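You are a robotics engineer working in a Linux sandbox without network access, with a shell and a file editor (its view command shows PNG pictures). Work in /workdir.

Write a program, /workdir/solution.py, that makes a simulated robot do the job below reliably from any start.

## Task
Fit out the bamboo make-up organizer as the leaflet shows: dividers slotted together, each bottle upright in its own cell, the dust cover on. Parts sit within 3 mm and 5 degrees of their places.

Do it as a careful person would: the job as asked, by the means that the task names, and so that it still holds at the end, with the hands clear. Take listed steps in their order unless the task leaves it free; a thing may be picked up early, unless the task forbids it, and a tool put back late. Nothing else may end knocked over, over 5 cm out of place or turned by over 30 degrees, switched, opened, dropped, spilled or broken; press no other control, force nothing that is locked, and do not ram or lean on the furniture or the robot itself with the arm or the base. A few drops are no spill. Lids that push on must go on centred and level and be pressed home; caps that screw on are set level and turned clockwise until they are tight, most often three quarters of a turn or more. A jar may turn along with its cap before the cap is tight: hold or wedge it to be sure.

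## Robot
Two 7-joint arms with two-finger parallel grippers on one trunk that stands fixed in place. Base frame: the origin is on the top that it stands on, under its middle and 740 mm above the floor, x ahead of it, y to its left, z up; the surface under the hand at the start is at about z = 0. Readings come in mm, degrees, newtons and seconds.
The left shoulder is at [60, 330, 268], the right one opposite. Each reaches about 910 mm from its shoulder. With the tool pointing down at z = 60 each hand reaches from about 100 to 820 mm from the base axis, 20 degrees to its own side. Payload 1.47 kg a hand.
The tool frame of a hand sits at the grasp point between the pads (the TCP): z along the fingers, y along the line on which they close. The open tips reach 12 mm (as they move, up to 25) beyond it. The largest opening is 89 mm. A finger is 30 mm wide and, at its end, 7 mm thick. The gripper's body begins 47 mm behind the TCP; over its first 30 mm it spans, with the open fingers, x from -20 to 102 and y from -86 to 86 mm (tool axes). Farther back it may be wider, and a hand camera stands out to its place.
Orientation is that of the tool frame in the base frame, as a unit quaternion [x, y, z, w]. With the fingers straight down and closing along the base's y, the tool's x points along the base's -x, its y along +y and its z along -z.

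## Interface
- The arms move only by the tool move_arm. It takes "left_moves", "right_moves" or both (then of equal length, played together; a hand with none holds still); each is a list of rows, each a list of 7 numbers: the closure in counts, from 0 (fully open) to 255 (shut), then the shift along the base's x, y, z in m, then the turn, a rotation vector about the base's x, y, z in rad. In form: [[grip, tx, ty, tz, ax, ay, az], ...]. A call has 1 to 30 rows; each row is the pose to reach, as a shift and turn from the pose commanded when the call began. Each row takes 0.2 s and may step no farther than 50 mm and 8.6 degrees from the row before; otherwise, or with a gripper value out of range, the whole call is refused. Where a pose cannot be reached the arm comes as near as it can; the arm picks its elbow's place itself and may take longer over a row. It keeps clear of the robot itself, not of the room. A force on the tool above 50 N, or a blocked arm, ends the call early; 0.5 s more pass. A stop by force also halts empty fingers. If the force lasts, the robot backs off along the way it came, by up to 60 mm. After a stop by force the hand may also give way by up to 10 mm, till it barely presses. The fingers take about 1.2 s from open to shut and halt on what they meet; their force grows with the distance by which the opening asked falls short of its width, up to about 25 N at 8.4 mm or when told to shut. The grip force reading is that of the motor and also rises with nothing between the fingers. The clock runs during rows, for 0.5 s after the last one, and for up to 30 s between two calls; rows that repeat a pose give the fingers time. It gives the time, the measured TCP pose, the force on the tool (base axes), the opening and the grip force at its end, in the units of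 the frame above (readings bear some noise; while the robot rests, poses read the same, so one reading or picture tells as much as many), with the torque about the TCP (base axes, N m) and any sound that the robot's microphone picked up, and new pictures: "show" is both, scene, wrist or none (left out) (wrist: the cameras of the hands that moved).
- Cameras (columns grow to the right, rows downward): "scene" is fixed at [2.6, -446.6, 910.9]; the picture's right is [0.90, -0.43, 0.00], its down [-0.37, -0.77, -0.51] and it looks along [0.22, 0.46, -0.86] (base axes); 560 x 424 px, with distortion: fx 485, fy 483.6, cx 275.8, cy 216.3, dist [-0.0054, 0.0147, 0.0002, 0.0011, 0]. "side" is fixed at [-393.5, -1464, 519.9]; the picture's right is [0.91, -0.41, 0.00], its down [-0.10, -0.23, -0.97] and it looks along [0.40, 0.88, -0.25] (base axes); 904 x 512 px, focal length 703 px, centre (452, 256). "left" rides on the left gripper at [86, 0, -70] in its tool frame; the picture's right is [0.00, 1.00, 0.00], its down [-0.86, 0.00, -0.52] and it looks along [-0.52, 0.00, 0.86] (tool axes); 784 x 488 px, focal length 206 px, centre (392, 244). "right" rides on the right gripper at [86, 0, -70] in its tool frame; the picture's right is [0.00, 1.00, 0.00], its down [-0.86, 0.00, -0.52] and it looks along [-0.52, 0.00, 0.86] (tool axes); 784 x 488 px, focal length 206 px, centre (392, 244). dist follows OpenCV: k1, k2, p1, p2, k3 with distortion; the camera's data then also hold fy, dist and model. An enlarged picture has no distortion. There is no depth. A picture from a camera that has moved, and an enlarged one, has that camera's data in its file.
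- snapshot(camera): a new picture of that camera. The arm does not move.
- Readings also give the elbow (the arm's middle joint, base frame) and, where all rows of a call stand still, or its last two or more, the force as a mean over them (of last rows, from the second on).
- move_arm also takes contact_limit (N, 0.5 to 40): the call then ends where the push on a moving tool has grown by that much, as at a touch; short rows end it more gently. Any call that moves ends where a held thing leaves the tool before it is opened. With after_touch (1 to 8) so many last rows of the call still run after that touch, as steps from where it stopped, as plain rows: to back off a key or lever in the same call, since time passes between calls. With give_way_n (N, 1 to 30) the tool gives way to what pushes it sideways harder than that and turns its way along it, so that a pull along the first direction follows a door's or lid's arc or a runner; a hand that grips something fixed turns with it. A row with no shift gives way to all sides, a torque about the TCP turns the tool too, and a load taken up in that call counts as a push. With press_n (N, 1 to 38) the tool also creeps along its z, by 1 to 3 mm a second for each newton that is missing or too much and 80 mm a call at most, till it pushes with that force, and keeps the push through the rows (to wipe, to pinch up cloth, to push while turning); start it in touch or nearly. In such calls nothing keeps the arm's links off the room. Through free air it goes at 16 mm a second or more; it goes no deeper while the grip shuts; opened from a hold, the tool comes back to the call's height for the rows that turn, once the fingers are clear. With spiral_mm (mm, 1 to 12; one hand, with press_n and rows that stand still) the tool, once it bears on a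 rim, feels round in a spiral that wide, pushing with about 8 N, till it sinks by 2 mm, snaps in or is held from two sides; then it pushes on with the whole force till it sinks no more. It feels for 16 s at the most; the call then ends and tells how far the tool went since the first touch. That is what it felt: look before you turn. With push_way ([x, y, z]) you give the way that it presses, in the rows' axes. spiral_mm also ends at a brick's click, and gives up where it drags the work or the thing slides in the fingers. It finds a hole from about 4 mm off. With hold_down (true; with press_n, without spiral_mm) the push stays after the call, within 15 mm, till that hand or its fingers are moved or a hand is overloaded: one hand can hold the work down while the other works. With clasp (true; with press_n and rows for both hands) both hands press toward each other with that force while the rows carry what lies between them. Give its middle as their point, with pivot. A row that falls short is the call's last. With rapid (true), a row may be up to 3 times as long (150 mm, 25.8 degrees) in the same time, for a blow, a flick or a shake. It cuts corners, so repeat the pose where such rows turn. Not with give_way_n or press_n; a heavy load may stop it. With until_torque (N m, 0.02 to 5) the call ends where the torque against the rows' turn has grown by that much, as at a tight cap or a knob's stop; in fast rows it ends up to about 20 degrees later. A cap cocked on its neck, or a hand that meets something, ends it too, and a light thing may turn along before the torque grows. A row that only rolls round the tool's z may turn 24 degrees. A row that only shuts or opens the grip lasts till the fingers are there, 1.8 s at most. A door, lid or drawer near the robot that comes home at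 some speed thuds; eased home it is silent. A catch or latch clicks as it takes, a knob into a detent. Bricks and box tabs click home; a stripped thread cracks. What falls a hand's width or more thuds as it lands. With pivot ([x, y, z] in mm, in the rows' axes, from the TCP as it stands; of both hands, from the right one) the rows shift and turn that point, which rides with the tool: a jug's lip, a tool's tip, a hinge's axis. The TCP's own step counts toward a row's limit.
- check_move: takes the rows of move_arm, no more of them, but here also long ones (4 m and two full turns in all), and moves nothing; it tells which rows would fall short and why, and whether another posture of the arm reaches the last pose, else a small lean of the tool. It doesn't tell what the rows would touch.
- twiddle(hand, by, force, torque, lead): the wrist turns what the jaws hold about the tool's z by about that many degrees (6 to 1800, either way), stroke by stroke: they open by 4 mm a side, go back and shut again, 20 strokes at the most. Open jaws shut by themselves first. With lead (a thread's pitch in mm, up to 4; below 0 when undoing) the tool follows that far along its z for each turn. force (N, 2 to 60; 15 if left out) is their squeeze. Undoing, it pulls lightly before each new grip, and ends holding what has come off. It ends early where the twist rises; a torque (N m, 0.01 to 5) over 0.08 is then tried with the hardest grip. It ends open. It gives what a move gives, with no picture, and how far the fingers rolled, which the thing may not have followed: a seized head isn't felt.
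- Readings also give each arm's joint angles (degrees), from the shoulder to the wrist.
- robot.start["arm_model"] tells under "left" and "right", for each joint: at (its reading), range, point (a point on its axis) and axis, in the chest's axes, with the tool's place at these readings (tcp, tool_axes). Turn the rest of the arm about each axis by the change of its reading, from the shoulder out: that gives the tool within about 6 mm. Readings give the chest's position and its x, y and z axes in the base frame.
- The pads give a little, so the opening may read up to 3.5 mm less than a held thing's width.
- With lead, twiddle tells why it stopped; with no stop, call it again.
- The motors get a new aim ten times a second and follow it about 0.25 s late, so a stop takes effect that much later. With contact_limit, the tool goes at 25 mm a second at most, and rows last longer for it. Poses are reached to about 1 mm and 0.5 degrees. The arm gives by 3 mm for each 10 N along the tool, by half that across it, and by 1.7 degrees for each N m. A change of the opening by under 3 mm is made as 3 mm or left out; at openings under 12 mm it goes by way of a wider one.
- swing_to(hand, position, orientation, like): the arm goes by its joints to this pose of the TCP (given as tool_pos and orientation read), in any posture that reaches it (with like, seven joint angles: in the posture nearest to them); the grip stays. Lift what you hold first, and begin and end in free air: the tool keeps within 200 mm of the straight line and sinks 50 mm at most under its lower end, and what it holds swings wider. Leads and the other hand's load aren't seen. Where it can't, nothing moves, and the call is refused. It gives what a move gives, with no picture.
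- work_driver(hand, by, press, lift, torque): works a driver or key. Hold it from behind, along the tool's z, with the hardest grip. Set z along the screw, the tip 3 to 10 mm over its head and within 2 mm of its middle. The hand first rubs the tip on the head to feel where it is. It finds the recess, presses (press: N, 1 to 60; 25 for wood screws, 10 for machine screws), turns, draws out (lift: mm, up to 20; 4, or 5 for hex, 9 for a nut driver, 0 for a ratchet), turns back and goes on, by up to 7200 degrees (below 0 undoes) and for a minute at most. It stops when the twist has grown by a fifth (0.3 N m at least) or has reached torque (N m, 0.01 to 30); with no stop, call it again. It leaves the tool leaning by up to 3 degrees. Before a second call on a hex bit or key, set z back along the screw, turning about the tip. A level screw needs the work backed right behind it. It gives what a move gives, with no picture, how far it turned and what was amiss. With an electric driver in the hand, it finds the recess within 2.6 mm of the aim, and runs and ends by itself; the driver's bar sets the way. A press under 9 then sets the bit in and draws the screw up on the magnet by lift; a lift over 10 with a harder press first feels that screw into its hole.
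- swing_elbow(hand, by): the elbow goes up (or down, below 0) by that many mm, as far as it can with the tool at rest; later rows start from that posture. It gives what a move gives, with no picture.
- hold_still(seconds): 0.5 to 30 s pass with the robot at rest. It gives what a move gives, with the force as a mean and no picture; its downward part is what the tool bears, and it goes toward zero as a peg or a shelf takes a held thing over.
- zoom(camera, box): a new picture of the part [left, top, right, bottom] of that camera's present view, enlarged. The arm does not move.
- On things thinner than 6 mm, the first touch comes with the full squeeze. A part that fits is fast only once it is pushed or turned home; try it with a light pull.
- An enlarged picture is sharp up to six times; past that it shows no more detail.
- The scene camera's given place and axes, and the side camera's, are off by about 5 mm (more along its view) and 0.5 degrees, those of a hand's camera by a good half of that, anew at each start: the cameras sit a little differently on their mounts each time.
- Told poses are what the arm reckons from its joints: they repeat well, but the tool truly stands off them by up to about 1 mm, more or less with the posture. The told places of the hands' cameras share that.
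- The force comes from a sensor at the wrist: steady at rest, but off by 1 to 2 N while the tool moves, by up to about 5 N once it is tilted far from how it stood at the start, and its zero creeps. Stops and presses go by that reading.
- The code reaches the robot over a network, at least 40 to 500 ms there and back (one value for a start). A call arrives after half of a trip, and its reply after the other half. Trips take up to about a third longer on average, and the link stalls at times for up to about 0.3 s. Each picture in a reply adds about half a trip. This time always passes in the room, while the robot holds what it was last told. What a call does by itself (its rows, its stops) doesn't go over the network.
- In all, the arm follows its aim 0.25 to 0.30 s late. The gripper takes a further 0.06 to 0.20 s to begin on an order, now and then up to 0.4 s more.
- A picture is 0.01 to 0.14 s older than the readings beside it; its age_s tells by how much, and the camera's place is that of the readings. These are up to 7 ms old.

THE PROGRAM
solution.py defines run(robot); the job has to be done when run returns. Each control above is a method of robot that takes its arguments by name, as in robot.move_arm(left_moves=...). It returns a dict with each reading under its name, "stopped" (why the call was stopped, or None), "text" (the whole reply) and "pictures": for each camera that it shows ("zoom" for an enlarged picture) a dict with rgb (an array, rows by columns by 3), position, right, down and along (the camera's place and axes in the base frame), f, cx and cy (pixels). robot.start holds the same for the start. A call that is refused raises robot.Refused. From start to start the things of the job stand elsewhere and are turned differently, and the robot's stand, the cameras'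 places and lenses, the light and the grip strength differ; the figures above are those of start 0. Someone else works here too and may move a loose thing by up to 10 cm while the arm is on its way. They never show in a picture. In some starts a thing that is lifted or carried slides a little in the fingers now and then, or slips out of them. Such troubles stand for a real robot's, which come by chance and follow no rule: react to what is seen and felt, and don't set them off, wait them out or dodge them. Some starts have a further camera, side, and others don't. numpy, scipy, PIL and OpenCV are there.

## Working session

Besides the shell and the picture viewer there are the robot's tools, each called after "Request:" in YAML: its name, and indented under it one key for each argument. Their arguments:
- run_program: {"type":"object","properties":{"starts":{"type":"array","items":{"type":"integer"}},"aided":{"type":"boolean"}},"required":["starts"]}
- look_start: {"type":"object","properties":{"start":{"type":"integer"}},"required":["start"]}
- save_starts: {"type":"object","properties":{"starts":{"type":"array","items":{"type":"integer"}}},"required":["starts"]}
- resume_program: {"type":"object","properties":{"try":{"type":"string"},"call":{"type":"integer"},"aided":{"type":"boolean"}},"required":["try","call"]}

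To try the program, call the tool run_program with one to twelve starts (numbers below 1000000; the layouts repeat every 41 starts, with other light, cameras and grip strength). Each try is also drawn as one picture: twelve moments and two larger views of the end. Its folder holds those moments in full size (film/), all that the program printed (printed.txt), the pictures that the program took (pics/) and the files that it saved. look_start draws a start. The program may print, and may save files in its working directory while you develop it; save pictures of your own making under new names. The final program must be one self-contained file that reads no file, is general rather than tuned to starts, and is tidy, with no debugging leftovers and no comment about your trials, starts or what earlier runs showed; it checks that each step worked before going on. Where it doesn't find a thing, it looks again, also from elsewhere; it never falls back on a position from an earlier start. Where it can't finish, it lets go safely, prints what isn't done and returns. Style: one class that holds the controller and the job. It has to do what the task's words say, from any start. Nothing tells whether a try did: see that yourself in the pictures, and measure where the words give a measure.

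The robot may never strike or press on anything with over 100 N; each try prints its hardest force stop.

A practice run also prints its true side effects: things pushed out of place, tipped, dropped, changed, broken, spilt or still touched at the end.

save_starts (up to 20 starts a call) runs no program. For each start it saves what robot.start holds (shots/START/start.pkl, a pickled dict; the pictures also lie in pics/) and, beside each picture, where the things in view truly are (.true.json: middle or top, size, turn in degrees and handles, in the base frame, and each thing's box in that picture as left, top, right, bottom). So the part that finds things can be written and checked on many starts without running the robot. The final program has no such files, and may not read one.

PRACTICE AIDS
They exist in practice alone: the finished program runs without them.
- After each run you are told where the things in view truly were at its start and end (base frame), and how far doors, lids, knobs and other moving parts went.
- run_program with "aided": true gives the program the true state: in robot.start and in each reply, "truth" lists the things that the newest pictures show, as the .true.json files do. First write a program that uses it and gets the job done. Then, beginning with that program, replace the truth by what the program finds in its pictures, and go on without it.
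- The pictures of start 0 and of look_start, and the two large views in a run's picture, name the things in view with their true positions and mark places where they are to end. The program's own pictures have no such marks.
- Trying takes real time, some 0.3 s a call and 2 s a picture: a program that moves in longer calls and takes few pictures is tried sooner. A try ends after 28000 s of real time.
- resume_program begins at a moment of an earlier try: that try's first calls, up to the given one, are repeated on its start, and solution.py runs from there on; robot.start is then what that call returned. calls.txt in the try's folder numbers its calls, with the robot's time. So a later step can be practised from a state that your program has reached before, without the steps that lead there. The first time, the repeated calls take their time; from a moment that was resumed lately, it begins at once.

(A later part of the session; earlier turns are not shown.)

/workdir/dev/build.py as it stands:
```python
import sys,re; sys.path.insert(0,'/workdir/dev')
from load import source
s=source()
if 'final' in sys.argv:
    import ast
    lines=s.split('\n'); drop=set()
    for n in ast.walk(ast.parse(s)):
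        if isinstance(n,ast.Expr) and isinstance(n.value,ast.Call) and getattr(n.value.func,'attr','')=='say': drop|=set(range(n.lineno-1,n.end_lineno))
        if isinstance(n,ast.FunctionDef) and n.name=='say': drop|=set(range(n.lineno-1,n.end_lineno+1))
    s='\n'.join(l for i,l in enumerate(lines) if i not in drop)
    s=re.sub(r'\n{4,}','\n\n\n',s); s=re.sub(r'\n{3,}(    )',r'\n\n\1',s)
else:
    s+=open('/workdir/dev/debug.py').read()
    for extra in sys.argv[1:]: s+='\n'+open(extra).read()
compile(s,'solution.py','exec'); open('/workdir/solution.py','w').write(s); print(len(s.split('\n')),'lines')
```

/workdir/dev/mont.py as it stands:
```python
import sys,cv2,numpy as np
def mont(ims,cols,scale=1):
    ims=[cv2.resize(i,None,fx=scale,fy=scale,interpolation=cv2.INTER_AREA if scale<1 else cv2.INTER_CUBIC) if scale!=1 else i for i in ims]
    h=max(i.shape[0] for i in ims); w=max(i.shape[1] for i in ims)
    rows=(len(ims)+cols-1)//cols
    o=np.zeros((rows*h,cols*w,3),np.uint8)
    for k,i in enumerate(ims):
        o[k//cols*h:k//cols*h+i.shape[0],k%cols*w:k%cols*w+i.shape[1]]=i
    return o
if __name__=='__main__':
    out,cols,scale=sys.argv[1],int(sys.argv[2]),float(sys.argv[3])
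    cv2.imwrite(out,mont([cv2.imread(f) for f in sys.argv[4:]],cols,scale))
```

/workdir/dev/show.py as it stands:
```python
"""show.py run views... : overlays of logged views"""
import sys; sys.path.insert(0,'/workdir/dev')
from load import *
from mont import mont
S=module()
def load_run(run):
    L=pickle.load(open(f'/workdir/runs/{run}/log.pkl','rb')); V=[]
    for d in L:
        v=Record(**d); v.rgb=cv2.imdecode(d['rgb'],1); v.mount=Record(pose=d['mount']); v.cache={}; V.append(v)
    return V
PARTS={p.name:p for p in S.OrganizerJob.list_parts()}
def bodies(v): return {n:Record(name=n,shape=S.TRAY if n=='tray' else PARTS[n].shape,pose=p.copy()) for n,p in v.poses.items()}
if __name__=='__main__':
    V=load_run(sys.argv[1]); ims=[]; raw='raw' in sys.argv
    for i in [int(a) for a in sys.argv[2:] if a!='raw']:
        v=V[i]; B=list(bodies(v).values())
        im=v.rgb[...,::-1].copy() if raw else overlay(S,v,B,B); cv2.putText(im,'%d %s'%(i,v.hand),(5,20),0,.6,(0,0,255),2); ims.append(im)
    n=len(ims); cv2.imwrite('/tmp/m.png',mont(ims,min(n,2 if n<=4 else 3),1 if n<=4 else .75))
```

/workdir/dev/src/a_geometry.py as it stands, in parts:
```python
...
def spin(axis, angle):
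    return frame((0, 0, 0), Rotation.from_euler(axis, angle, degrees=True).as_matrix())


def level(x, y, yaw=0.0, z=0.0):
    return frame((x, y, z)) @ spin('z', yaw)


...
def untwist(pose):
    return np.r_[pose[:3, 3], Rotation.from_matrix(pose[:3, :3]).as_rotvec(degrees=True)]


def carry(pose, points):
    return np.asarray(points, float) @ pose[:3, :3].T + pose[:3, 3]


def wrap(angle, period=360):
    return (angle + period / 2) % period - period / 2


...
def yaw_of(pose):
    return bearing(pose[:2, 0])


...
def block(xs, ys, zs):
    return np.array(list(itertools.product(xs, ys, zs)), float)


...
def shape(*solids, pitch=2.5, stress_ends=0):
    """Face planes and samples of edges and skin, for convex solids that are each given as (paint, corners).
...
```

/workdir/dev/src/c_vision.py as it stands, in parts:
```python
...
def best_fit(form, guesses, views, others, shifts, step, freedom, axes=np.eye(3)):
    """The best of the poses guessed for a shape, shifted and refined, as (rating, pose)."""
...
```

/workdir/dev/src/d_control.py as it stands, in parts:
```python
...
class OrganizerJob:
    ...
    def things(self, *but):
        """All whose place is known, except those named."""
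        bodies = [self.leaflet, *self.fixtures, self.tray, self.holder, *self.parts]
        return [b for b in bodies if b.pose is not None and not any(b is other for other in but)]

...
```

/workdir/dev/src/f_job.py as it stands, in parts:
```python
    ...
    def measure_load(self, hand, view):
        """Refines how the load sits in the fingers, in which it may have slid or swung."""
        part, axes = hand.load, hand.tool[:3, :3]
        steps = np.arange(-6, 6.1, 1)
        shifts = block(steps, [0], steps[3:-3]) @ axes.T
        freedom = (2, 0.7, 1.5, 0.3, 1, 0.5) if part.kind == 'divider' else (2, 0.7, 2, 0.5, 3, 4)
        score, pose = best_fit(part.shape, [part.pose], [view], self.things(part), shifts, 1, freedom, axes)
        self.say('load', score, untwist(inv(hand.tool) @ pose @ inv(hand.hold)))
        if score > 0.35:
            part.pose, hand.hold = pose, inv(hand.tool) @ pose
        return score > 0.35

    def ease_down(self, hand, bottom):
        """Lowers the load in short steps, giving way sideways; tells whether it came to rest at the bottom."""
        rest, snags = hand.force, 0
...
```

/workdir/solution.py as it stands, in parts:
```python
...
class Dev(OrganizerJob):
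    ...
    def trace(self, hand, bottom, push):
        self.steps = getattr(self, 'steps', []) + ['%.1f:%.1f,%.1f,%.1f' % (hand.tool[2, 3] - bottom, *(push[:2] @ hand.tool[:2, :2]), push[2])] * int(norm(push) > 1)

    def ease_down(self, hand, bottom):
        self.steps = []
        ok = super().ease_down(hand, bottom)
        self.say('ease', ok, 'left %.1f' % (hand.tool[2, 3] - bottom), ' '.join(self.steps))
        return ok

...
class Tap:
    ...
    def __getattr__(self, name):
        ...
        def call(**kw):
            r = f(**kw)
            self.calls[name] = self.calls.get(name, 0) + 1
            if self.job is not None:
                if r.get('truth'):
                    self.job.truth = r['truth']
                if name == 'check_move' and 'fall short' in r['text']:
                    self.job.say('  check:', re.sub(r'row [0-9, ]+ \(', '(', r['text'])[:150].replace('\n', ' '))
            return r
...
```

View /workdir/runs/015_start0/film.png

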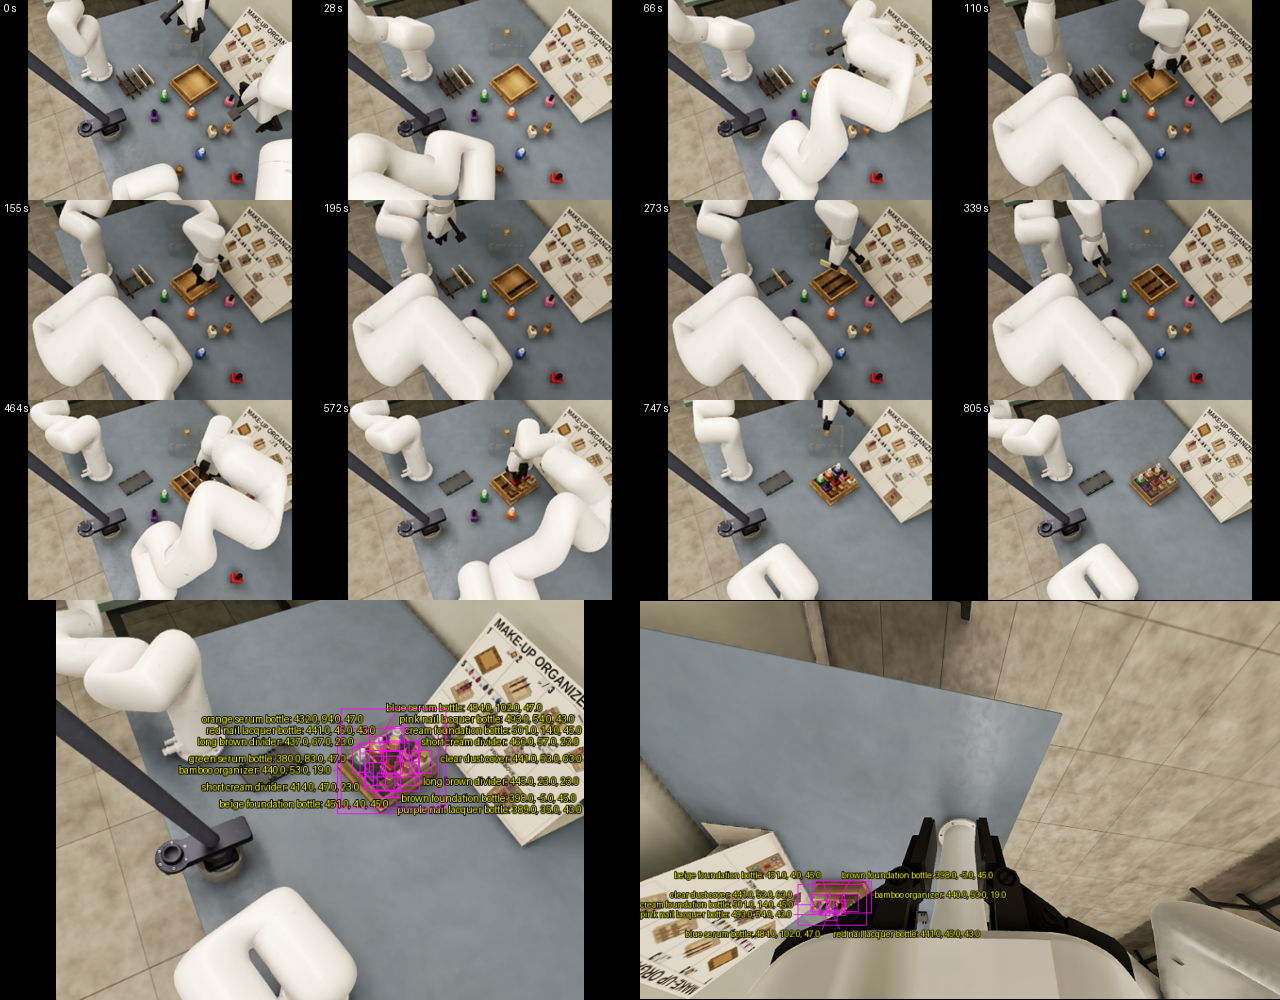

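```bash
cd /workdir && cp -r dev/src dev/src_015 && grep -v "spot \| tray 0" runs/015_start0/printed.txt | head -90 | cut -c1-210; grep " plan " runs/015_start0/printed.txt | cut -c1-120
```

```text
[  24|  3|v3]   check: left hand would fall short: (row 23: the arm would meet the robot's body; short by 4.0 mm and 107.0 degrees; another posture of the arm reaches the la
[  24|  3|v3]   check: left hand would fall short: (row 23: the arm would meet the robot's body; short by 5.0 mm and 108.0 degrees; another posture of the arm reaches the la
[  24|  3|v3]   check: left hand would fall short: (row 23: the arm would meet the robot's body; short by 5.0 mm and 107.0 degrees; another posture of the arm reaches the la
[  24|  3|v3]   check: left hand would fall short: (row 22: the arm would meet the robot's body; short by 1.0 mm and 77.0 degrees; another posture of the arm reaches the las
[  24|  3|v3]   check: left hand would fall short: (row 22: the arm would meet the robot's body; short by 1.0 mm and 77.0 degrees; another posture of the arm reaches the las
[  24|  3|v3]   check: left hand would fall short: (row 22: the arm would meet the robot's body; short by 1.0 mm and 73.0 degrees; another posture of the arm reaches the las
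[  45|  6|v7]   check: right hand would fall short: (row 22: joint 7 at its end (1 is at the shoulder); short by 1.0 mm and 44.0 degrees; another posture of the arm reaches 
[  45|  6|v7]   check: right hand would fall short: (row 22: joint 7 at its end (1 is at the shoulder); short by 2.0 mm and 42.0 degrees; another posture of the arm reaches 
[  45|  6|v7]   check: right hand would fall short: (row 22: joint 7 at its end (1 is at the shoulder); short by 2.0 mm and 47.0 degrees; another posture of the arm reaches 
[  45|  6|v7]   check: right hand would fall short: (row 23: joint 7 at its end (1 is at the shoulder); short by 2.0 mm and 51.0 degrees; another posture of the arm reaches 
[  45|  6|v7]   check: right hand would fall short: (row 23: joint 7 at its end (1 is at the shoulder); short by 4.0 mm and 49.0 degrees; another posture of the arm reaches 
[  45|  6|v7]   check: right hand would fall short: (row 23: joint 7 at its end (1 is at the shoulder); short by 2.0 mm and 52.0 degrees; another posture of the arm reaches 
[  66|  7|v11] calibrate right 4 3 0.98 [ 3.79  0.83 -1.59 -0.08 -0.25 -0.13]
[  75|  7|v11]   check: left hand would fall short: (row 20: the arm would meet the robot's body; short by 2.0 mm and 32.0 degrees; another posture of the arm reaches the las
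[  75|  7|v11]   check: left hand would fall short: (row 20: joint 7 at its end (1 is at the shoulder); short by 2.0 mm and 32.0 degrees; another posture of the arm reaches t
[  75|  7|v11]   check: left hand would fall short: (row 21: joint 7 at its end (1 is at the shoulder); short by 4.0 mm and 33.0 degrees; another posture of the arm reaches t
[  75|  7|v11]   check: left hand would fall short: (row 22: the arm would meet the robot's body; short by 3.0 mm and 40.0 degrees; another posture of the arm reaches the las
[  75|  7|v11]   check: left hand would fall short: (row 22: joint 7 at its end (1 is at the shoulder); short by 3.0 mm and 39.0 degrees; another posture of the arm reaches t
[  75|  7|v11]   check: left hand would fall short: (row 23: joint 7 at its end (1 is at the shoulder); short by 6.0 mm and 39.0 degrees; another posture of the arm reaches t
[  75|  7|v11]   check: left hand would fall short: (row 23: joint 7 at its end (1 is at the shoulder); short by 4.0 mm and 53.0 degrees; another posture of the arm reaches t
[  75|  7|v11]   check: left hand would fall short: (row 23: joint 7 at its end (1 is at the shoulder); short by 5.0 mm and 52.0 degrees; another posture of the arm reaches t
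[  75|  7|v11]   check: left hand would fall short: (row 24: joint 7 at its end (1 is at the shoulder); short by 9.0 mm and 52.0 degrees; another posture of the arm reaches t
[  92|  8|v14] calibrate left 3 3 0.99 [-0.75 -0.83  0.32 -0.13  0.25  0.06]
[  92| 25|v14] stock {'tray': (439, 54, 101), 'long divider 1': (173, 182, -81), 'long divider 2': (133, 176, -81), 'short divider 1': (252, 195, -81), 'short divider 2': (212, 189, -81), 'cream foundation': (3
[ 116| 25|v14]   check: right hand would fall short: (row 9: the arm would meet the robot's body; short by 30.0 mm and 126.0 degrees; another posture of the arm reaches the l
[ 124| 25|v15] recheck long divider 1 0.68 [-0.88  0.17 -0.03]
[ 136| 25|v15] grip 4.80 [ 99. -82. -77. 179. -77.  83.  18.]
[ 142| 26|v16] load 0.60 [ 0.1   0.07  0.75  0.11  1.16 -0.05]
[ 147| 26|v17] load 0.60 [-0.44  0.01  0.62  0.03  0.92  0.02]
[ 178| 26|v17] ease True left -0.4 0.0:-0.2,-0.2,1.5 -0.4:-0.8,-0.9,3.6
[ 181| 26|v18] seated 0.66 [ 0.1  -0.    1.04 -0.07  0.12  0.  ]
[ 188| 27|v18]   check: right hand would fall short: (row 9: the arm would meet the robot's body; short by 29.0 mm and 124.0 degrees; another posture of the arm reaches the l
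[ 197| 28|v19] recheck long divider 2 0.73 [-0.17  0.83  0.11]
[ 208| 28|v19] grip 4.80 [128. -78. -77. 170. -68.  90.  37.]
[ 214| 28|v20] load 0.75 [ 1.39  0.04 -0.03 -0.01 -0.95 -0.04]
[ 218| 28|v21] load 0.72 [-0.06 -0.25  0.09  0.07  0.21  0.09]
[ 246| 28|v21] ease True left -0.4 0.5:1.0,-0.8,2.1 -0.4:0.3,-0.7,3.8
[ 250| 28|v22] seated 0.74 [-1.06 -0.23 -1.04  0.1   0.77 -0.06]
[ 255| 29|v23] recheck short divider 1 0.74 [ 0.72 -0.62  0.1 ]
[ 267| 29|v23] grip 4.80 [ 80. -42. -62. 173. -56.  46. 170.]
[ 275| 29|v24] load 0.84 [ 1.17  0.23 -1.54  0.03 -1.01  0.01]
[ 280| 29|v25] load 0.81 [-1.4  -0.08  0.81 -0.09  1.15  0.  ]
[ 311| 29|v25] ease True left 1.5 1.5:-1.8,0.6,2.9
[ 314| 30|v26] seated 0.92 [-1.58 -0.34  2.69 -0.25  0.04  0.05]
[ 321| 30|v26]   check: right hand would fall short: (row 9: the arm would meet the robot's body; short by 29.0 mm and 120.0 degrees; another posture of the arm reaches the l
[ 328| 30|v27] recheck short divider 2 0.71 [-0.48  0.18 -0.04]
[ 337| 30|v27] grip 4.80 [ 96. -88. -80. 175. -80.  89.  10.]
[ 345| 30|v28] load 0.77 [-4.68  0.13 -3.42  0.32 -0.52 -0.08]
[ 350| 31|v29] load 0.78 [ 6.07  0.26  2.91 -0.15 -0.2   0.11]
[ 380| 31|v29] ease True left 0.4 0.4:1.1,-0.7,2.7
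[ 384| 31|v30] seated 0.95 [ 0.62 -0.11  2.06  0.56 -0.12 -0.02]
[ 397| 31|v31] recheck cream foundation 0.76 [ 0.81 -0.13  0.03]
[ 404| 31|v31] grip 18.90 [ -9. -10.  33. 154.  10.  34. -42.]
[ 409| 31|v32] load 0.75 [-1.54 -0.06  1.23  0.33  0.16 -0.72]
[ 414| 32|v33] load 0.71 [ 0.6  -0.01 -0.02  0.06 -0.33  0.18]
[ 427| 32|v33] ease True left -1.3 -1.3:-0.6,0.6,3.2
[ 430| 32|v34] seated 0.72 [ 0.25 -0.24 -1.29 -0.45  0.08 -0.16]
[ 433| 32|v35] recheck beige foundation 0.72 [-0.83 -0.03 -2.15]
[ 439| 32|v35] grip 18.90 [-28.   2.  44. 144.  -1.  35. -24.]
[ 443| 32|v36] load 0.61 [-2.17  0.42  1.47  0.09  0.83  0.21]
[ 448| 33|v37] load 0.60 [-0.11 -0.44  0.46 -0.09  0.11 -0.08]
[ 461| 33|v37] ease True left -2.2 -2.2:-0.5,0.1,2.9
[ 464| 33|v38] seated 0.67 [-0.69 -0.5  -1.95  0.18 -0.1  -0.38]
[ 472| 34|v38]   check: left hand would fall short: (row 7: the arm would meet the other arm; short by 56.0 mm and 182.0 degrees; no clear posture reaches the last pose from 
[ 479| 34|v39] recheck brown foundation 0.71 [-0.75 -0.26 -2.63]
[ 487| 34|v39] grip 18.90 [ 66. -86. -62. 178. -52.  96.  48.]
[ 492| 34|v40] load 0.60 [-2.41  0.08  0.75 -0.04  1.46 -1.7 ]
[ 497| 34|v41] load 0.56 [-0.76 -0.01  0.78  0.06  0.45 -0.47]
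[ 507| 35|v41] ease True left -0.9 -0.9:0.1,-0.1,1.9 -0.9:-0.7,1.2,5.6
[ 511| 35|v42] seated 0.59 [-0.03  0.7  -0.99  0.57  0.03 -2.68]
[ 514| 35|v43] recheck pink lacquer 0.76 [-0.72 -0.67 -1.44]
[ 521| 35|v43] grip 15.90 [ 146.  -47. -111.  112.  -52.   60.   44.]
[ 526| 35|v44] load 0.72 [ 0.1   0.61 -0.55  0.04  0.21 -0.05]
[ 530| 35|v45] load 0.72 [ 0.13 -0.2  -0.42 -0.04 -0.09  0.17]
[ 542| 35|v45] ease True left 0.8 0.8:-0.3,0.2,2.7
[ 545| 36|v46] seated 0.66 [-0.33 -0.11  1.08  0.25  0.03  0.76]
[ 549| 36|v47] recheck red lacquer 0.78 [-0.53 -0.93  0.73]
[ 555| 36|v47] grip 15.90 [ 62. -62. -78. 155. -67.  69.   7.]
[ 561| 36|v48] load 0.68 [-1.98  0.26  1.29  0.05  0.67  0.29]
[ 565| 36|v49] load 0.70 [-0.31  0.18  0.47  0.08  0.18  0.02]
[ 576| 36|v49] ease True left -1.3 -1.3:-1.2,-0.2,3.5
[ 579| 37|v50] seated 0.64 [-0.14  0.94 -1.19 -0.54 -0.59 -0.55]
[ 583| 37|v51] recheck purple lacquer 0.71 [-0.38 -0.56  1.65]
[ 593| 37|v51] grip 15.90 [143. -44. -80. 152. -57.  55. -20.]
[ 598| 37|v52] load 0.72 [-0.87  0.34  0.67  0.11 -0.28 -0.5 ]
[ 603| 37|v53] load 0.67 [ 0.44  0.52 -0.21  0.25 -0.13  0.9 ]
[ 616| 38|v53] ease True left -0.3 -0.2:0.5,0.6,2.5 -0.3:-0.8,0.4,5.4
[ 620| 38|v54] seated 0.58 [ 0.41  0.07  0.11 -0.09 -0.97  0.09]
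[ 624| 38|v55] recheck blue serum 0.74 [ 0.59 -0.52  0.17]
[ 632| 38|v55] grip 20.10 [ 69. -56. -63. 169. -58.  62.  25.]
[ 116| 25|v14] plan long divider 1 left spot 0.00 tilt 0.00 rolls -28.22 49.43 room 13.00 12.50
[ 188| 27|v18] plan long divider 2 left spot 5.20 tilt -12.00 rolls -12.37 41.13 room 13.02 13.00
[ 250| 29|v22] plan short divider 1 left spot -8.00 tilt 0.00 rolls 132.57 -44.58 room 13.00 4.67
[ 321| 30|v26] plan short divider 2 left spot -8.00 tilt 0.00 rolls -39.35 140.04 room 13.00 4.72
[ 390| 31|v30] plan cream foundation right spot -0.00 tilt 0.00 rolls 34.52 -42.05 room 15.10 21.67
[ 430| 32|v34] plan beige foundation right spot 0.00 tilt 0.00 rolls 26.92 -14.81 room 57.00 18.61
[ 472| 34|v38] plan brown foundation right spot -1.35 tilt -12.00 rolls -3.37 -43.18 room 39.14 19.67
[ 511| 35|v42] plan pink lacquer right spot 0.00 tilt 0.00 rolls -9.00 29.36 room 27.66 9.05
[ 545| 36|v46] plan red lacquer right spot 0.00 tilt 0.00 rolls 40.79 26.50 room 55.00 9.32
[ 579| 37|v50] plan purple lacquer right spot 0.00 tilt 0.00 rolls 59.85 23.11 room 55.00 8.57
[ 620| 38|v54] plan blue serum right spot -0.00 tilt 0.00 rolls 15.07 -4.59 room 54.50 8.33
[ 666| 39|v58] plan orange serum left spot 0.00 tilt 0.00 rolls 3.52 -16.43 room 31.53 9.78
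[ 709| 40|v62] plan green serum left spot 0.00 tilt 0.00 rolls 9.97 3.44 room 47.65 10.67
[ 742| 41|v66] plan dust cover left spot 0.00 tilt 0.00 rolls -41.28 32.02 room 93.00 16.69
```

```bash
cd /workdir
ls runs/015_start0 | head; ls runs/015_start0/pics | head -5; ls runs/015_start0/film; tail -3 runs/015_start0/printed.txt | cut -c1-300; python3 - <<'E'
import sys; sys.path.insert(0,'/workdir/dev')
from show import *
V=load_run('015_start0'); print(V[-1].truth[:2]); print(len(V[-1].truth))
E
python3 dev/show.py 015_start0 28 29 67 69
```

```text
calls.txt
film
film.png
log.pkl
pics
printed.txt
solution.py
000_left.json
000_left.png
000_right.json
000_right.png
000_scene.json
00_0s.png
01_28s.png
02_66s.png
03_110s.png
04_155s.png
05_195s.png
06_273s.png
07_339s.png
08_464s.png
09_572s.png
10_747s.png
11_805s.png
[ 798| 42|v70] tray 0.55 [ 0.11 -0.16  0.03]
[ 798| 42|v70] seated 0.61 [ 0.21  0.09 -1.37  0.05 -0.22  0.07]
END {'move_arm': 452, 'check_move': 104, 'zoom': 69} done 14 time 805.2
[{'name': 'bamboo organizer', 'centre': [440.0, 53.0, 19.0], 'size': [158.0, 182.0, 38.0], 'yaw': 101.0, 'tilt': 0, 'foot_top_z': [0.0, 38.0]}, {'name': 'long brown divider', 'centre': [437.0, 67.0, 23.0], 'size': [153.0, 5.0, 30.0], 'yaw': 11.0, 'tilt': 0, 'foot_top_z': [8.0, 38.0]}]
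16
```

View /tmp/m.png

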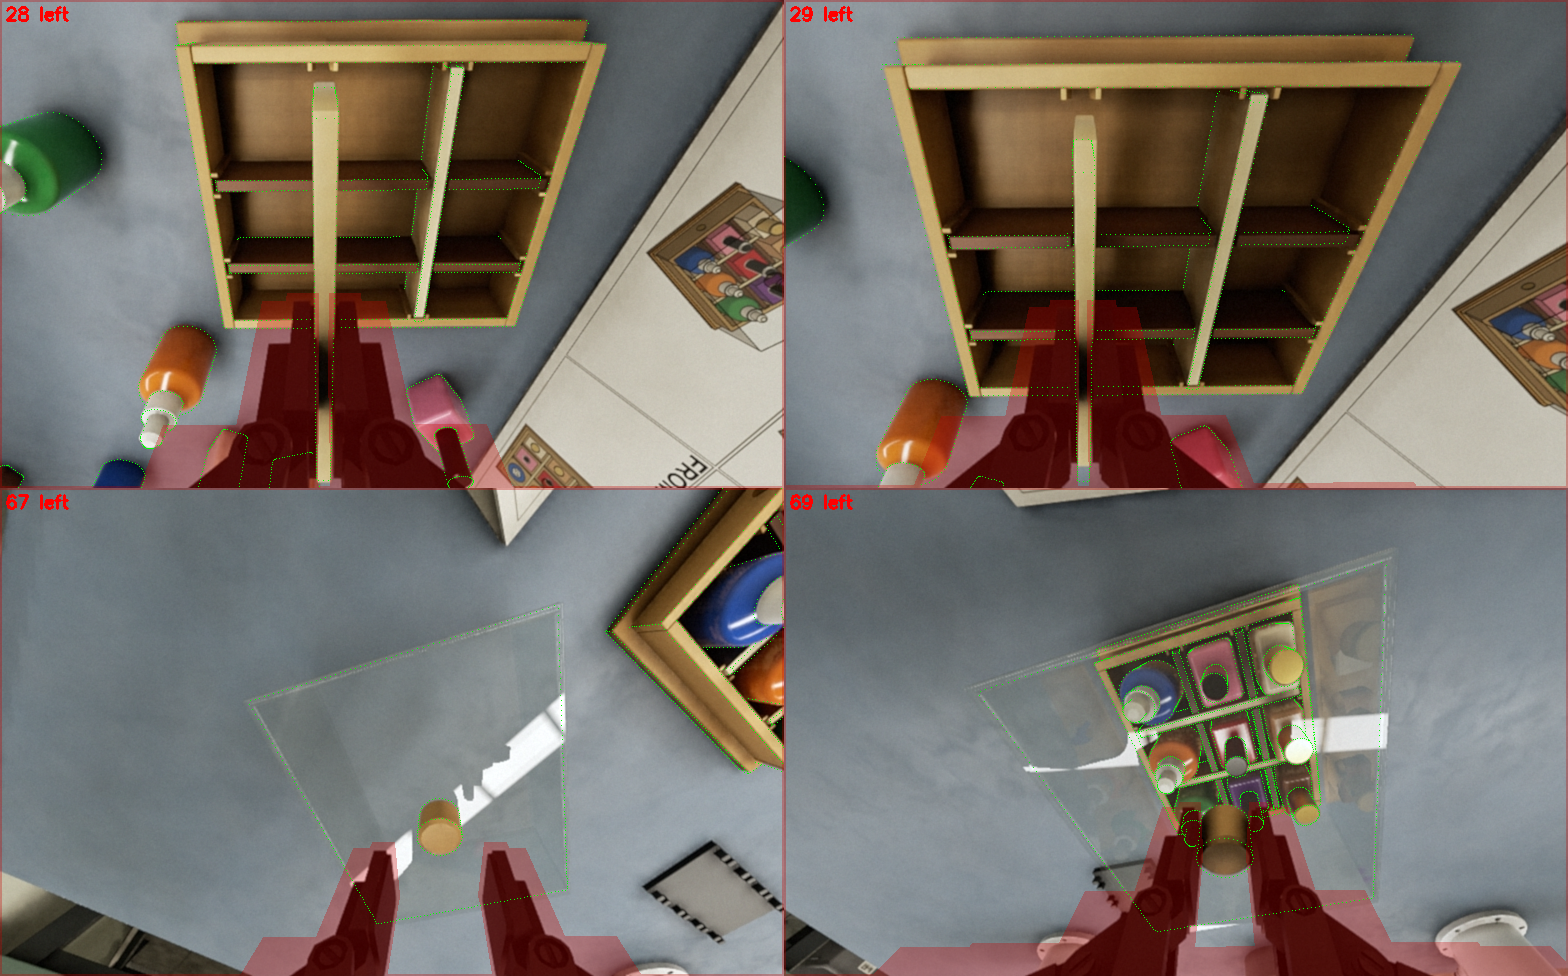

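```bash
cd /workdir && python3 - <<'E'
p='/workdir/dev/src/f_job.py'; s=open(p).read()
a=s.index("        part, axes = hand.load, hand.tool[:3, :3]"); b=s.index("        self.say('load'")
s=s[:a]+'''        part, axes = hand.load, hand.tool[:3, :3]
        steps, others = np.arange(-8, 13.0), self.things(part)
        thin = part.kind == 'divider'
        score, pose = best_fit(part.shape, [part.pose], [view], others, block(steps[4:13], [0], [0]) @ axes.T, 1,
                               (2, 0.7, 0.15, 0.3, 0.3, 0.5) if thin else (2, 0.7, 0.15, 0.5, 1, 4), axes)
        swung = [hand.tool @ spin('y', angle) @ hand.hold for angle in (-10, -5, 0, 5, 10)]
        slid = best_fit(part.shape, swung, [view], others, block(steps[:17], [0], steps[5:]) @ axes.T, 1,
                        (2, 0.7, 2, 0.3, 2, 0.5) if thin else (2, 0.7, 2, 0.5, 3, 4), axes)
        self.say('  slid?', slid[0] - score, untwist(inv(hand.tool) @ slid[1] @ inv(hand.hold)))
        if slid[0] > score + 0.07:
            score, pose = slid
'''+s[b:]
open(p,'w').write(s)
E
cat > dev/debug.py <<'E'


# ================================================================ development hooks
import pickle, re, time, traceback
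np.set_printoptions(precision=2, suppress=True, linewidth=200)
LOG = open('log.txt', 'w')


def true_pose(t, part):
    return level(*t['centre'][:2], t['yaw'], t['foot_top_z'][0])


def true_for(truth, part):
    word = {'divider': part.name.split()[0], 'cover': 'cover'}.get(part.kind, part.paint)
    kind = {'divider': 'divider', 'cover': 'cover'}.get(part.kind, part.kind)
    ts = [t for t in truth or () if word in t['name'] and kind in t['name']]
    at = part.pose[:3, 3] if part.pose is not None else np.zeros(3)
    return min(ts, key=lambda t: norm(np.array(t['centre']) - at), default=None)


class Dev(OrganizerJob):
    def __init__(self, robot):
        self.log, self.truth, self.t0, self.events = [], None, time.process_time(), []
        super().__init__(robot)

    def say(self, *words):
        line = ' '.join(['[%4.0f|c%d|v%d]' % (self.reading['time_s'], sum(self.robot.calls.values()), len(self.log) - 1),
                         *['%.2f' % w if isinstance(w, float) else str(w) for w in words]])
        print(line, file=LOG, flush=True)
        if str(words[0]).isupper():
            self.events.append(line[:70])

    def view_from(self, hand, picture):
        v = super().view_from(hand, picture)
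        if hasattr(self, 'parts'):
            self.log.append(dict(rgb=cv2.imencode('.png', v.rgb)[1], told=v.told, mount=hand.mount.pose.copy(), focal=v.focal, centre=v.centre,
                                 tool=v.tool, opening=v.opening, hand=hand.name, load=hand.load and hand.load.name,
                                 time=self.reading['time_s'], truth=self.truth, poses={
                                     b.name: b.pose.copy() for b in [self.tray, *self.parts] if b.pose is not None},
                                 racked=[p.name for p in self.racked()], table=self.table,
                                 leaflet=self.leaflet.pose, holder=self.holder.pose))
        return v

    def play(self, hand, poses, **options):
        load = hand.load
        ok = super().play(hand, poses, **options)
        if not ok:
            self.say('DROP' if load and not hand.load else 'SHORT', hand.name, self.reading['stopped'], untwist(inv(poses[-1]) @ hand.tool), hand.gap, hand.force)
        sound = [l for l in self.reading['text'].split('\n') if 'ound' in l or 'thud' in l or 'heard' in l]
        if sound:
            self.say('SOUND', sound)
        return ok

    def lose(self, part):
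        self.say('LOSE', part.name, part.pose[:3, 3], true_for(self.truth, part))
        super().lose(part)

    def trace(self, hand, bottom, push):
        self.steps = getattr(self, 'steps', []) + ['%.1f:%.1f,%.1f,%.1f' % (hand.tool[2, 3] - bottom, *(push[:2] @ hand.tool[:2, :2]), push[2])] * int(norm(push) > 1.3)

    def ease_down(self, hand, bottom):
        self.steps = []
        ok = super().ease_down(hand, bottom)
        self.say('ease', ok, 'left %.1f' % (hand.tool[2, 3] - bottom), ' '.join(self.steps))
        return ok

    def measure_load(self, hand, view):
        ok = super().measure_load(hand, view)
        t = true_for(self.truth, hand.load)
        if t:
            off = (np.array(t['centre']) - carry(hand.load.pose, hand.load.shape.middle)) @ hand.tool[:3, :3]
            self.say('  true load' if norm(off) < 3.5 else 'LOADOFF', off, 'yaw', wrap(t['yaw'] - yaw_of(hand.load.pose), 180), 'tilt', t['tilt'], 'gap', hand.gap)
        return ok

    def take_stock(self):
        super().take_stock()
        self.say('stock', {b.name: (*b.pose[:2, 3].round().astype(int).tolist(), round(yaw_of(b.pose))) for b in [self.tray, *self.parts]})

    def verdict(self):
        tray = [t for t in self.truth or () if t['name'] == 'bamboo organizer']
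        if not tray:
            return ''
        T, bad, worst = level(*tray[0]['centre'][:2], tray[0]['yaw']), [], [0, 0]
        for part in self.parts:
            keep, part.pose = part.pose, T @ part.seat
            t = true_for(self.truth, part)
            if t is None:
                bad.append(part.name + '?')
                continue
            off = untwist(inv(part.pose) @ true_pose(t, part))
            d, a = norm(off[:3]), max(abs(wrap(off[5], part.period)) if part.period else 0, t['tilt'])
            worst = [max(worst[0], d), max(worst[1], a)]
            if d > 3 or a > 5:
                bad.append(part.name)
        return 'worst %.1f mm %.0f deg; bad: %s' % (*worst, bad if len(bad) < 4 else len(bad))


class Tap:
    def __init__(self, robot):
        self._r, self.job, self.calls, self.last = robot, None, {}, None

    def __getattr__(self, name):
        f = getattr(self._r, name)
        if name in ('start', 'Refused'):
            return f

        def call(**kw):
            r = f(**kw)
            self.calls[name] = self.calls.get(name, 0) + 1
            if self.job is not None:
                if r.get('truth'):
                    self.job.truth = r['truth']
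                if name == 'check_move' and 'fall short' in r['text']:
                    text = re.sub(r'row [0-9, ]+ \(', '(', r['text']).replace('hand would fall short: ', '')[:105]
                    if text[:45] != self.last:
                        self.job.say('  check:', text.replace('\n', ' '))
                    self.last = text[:45]
            return r
        return call


def run(robot):
    tap = Tap(robot)
    job = tap.job = Dev(tap)
    try:
        job.run()
    except Exception:
        print(traceback.format_exc()[-600:])
    pickle.dump(job.log, open('log.pkl', 'wb'))
    job.say('end', job.verdict())
    print('\n'.join(job.events[:6]))
    print('END done', sum(p.done for p in job.parts), 'events', len(job.events), job.verdict(), 'cpu %.0f' % (time.process_time() - job.t0))
E
python3 dev/build.py
```

```text
1356 lines
```

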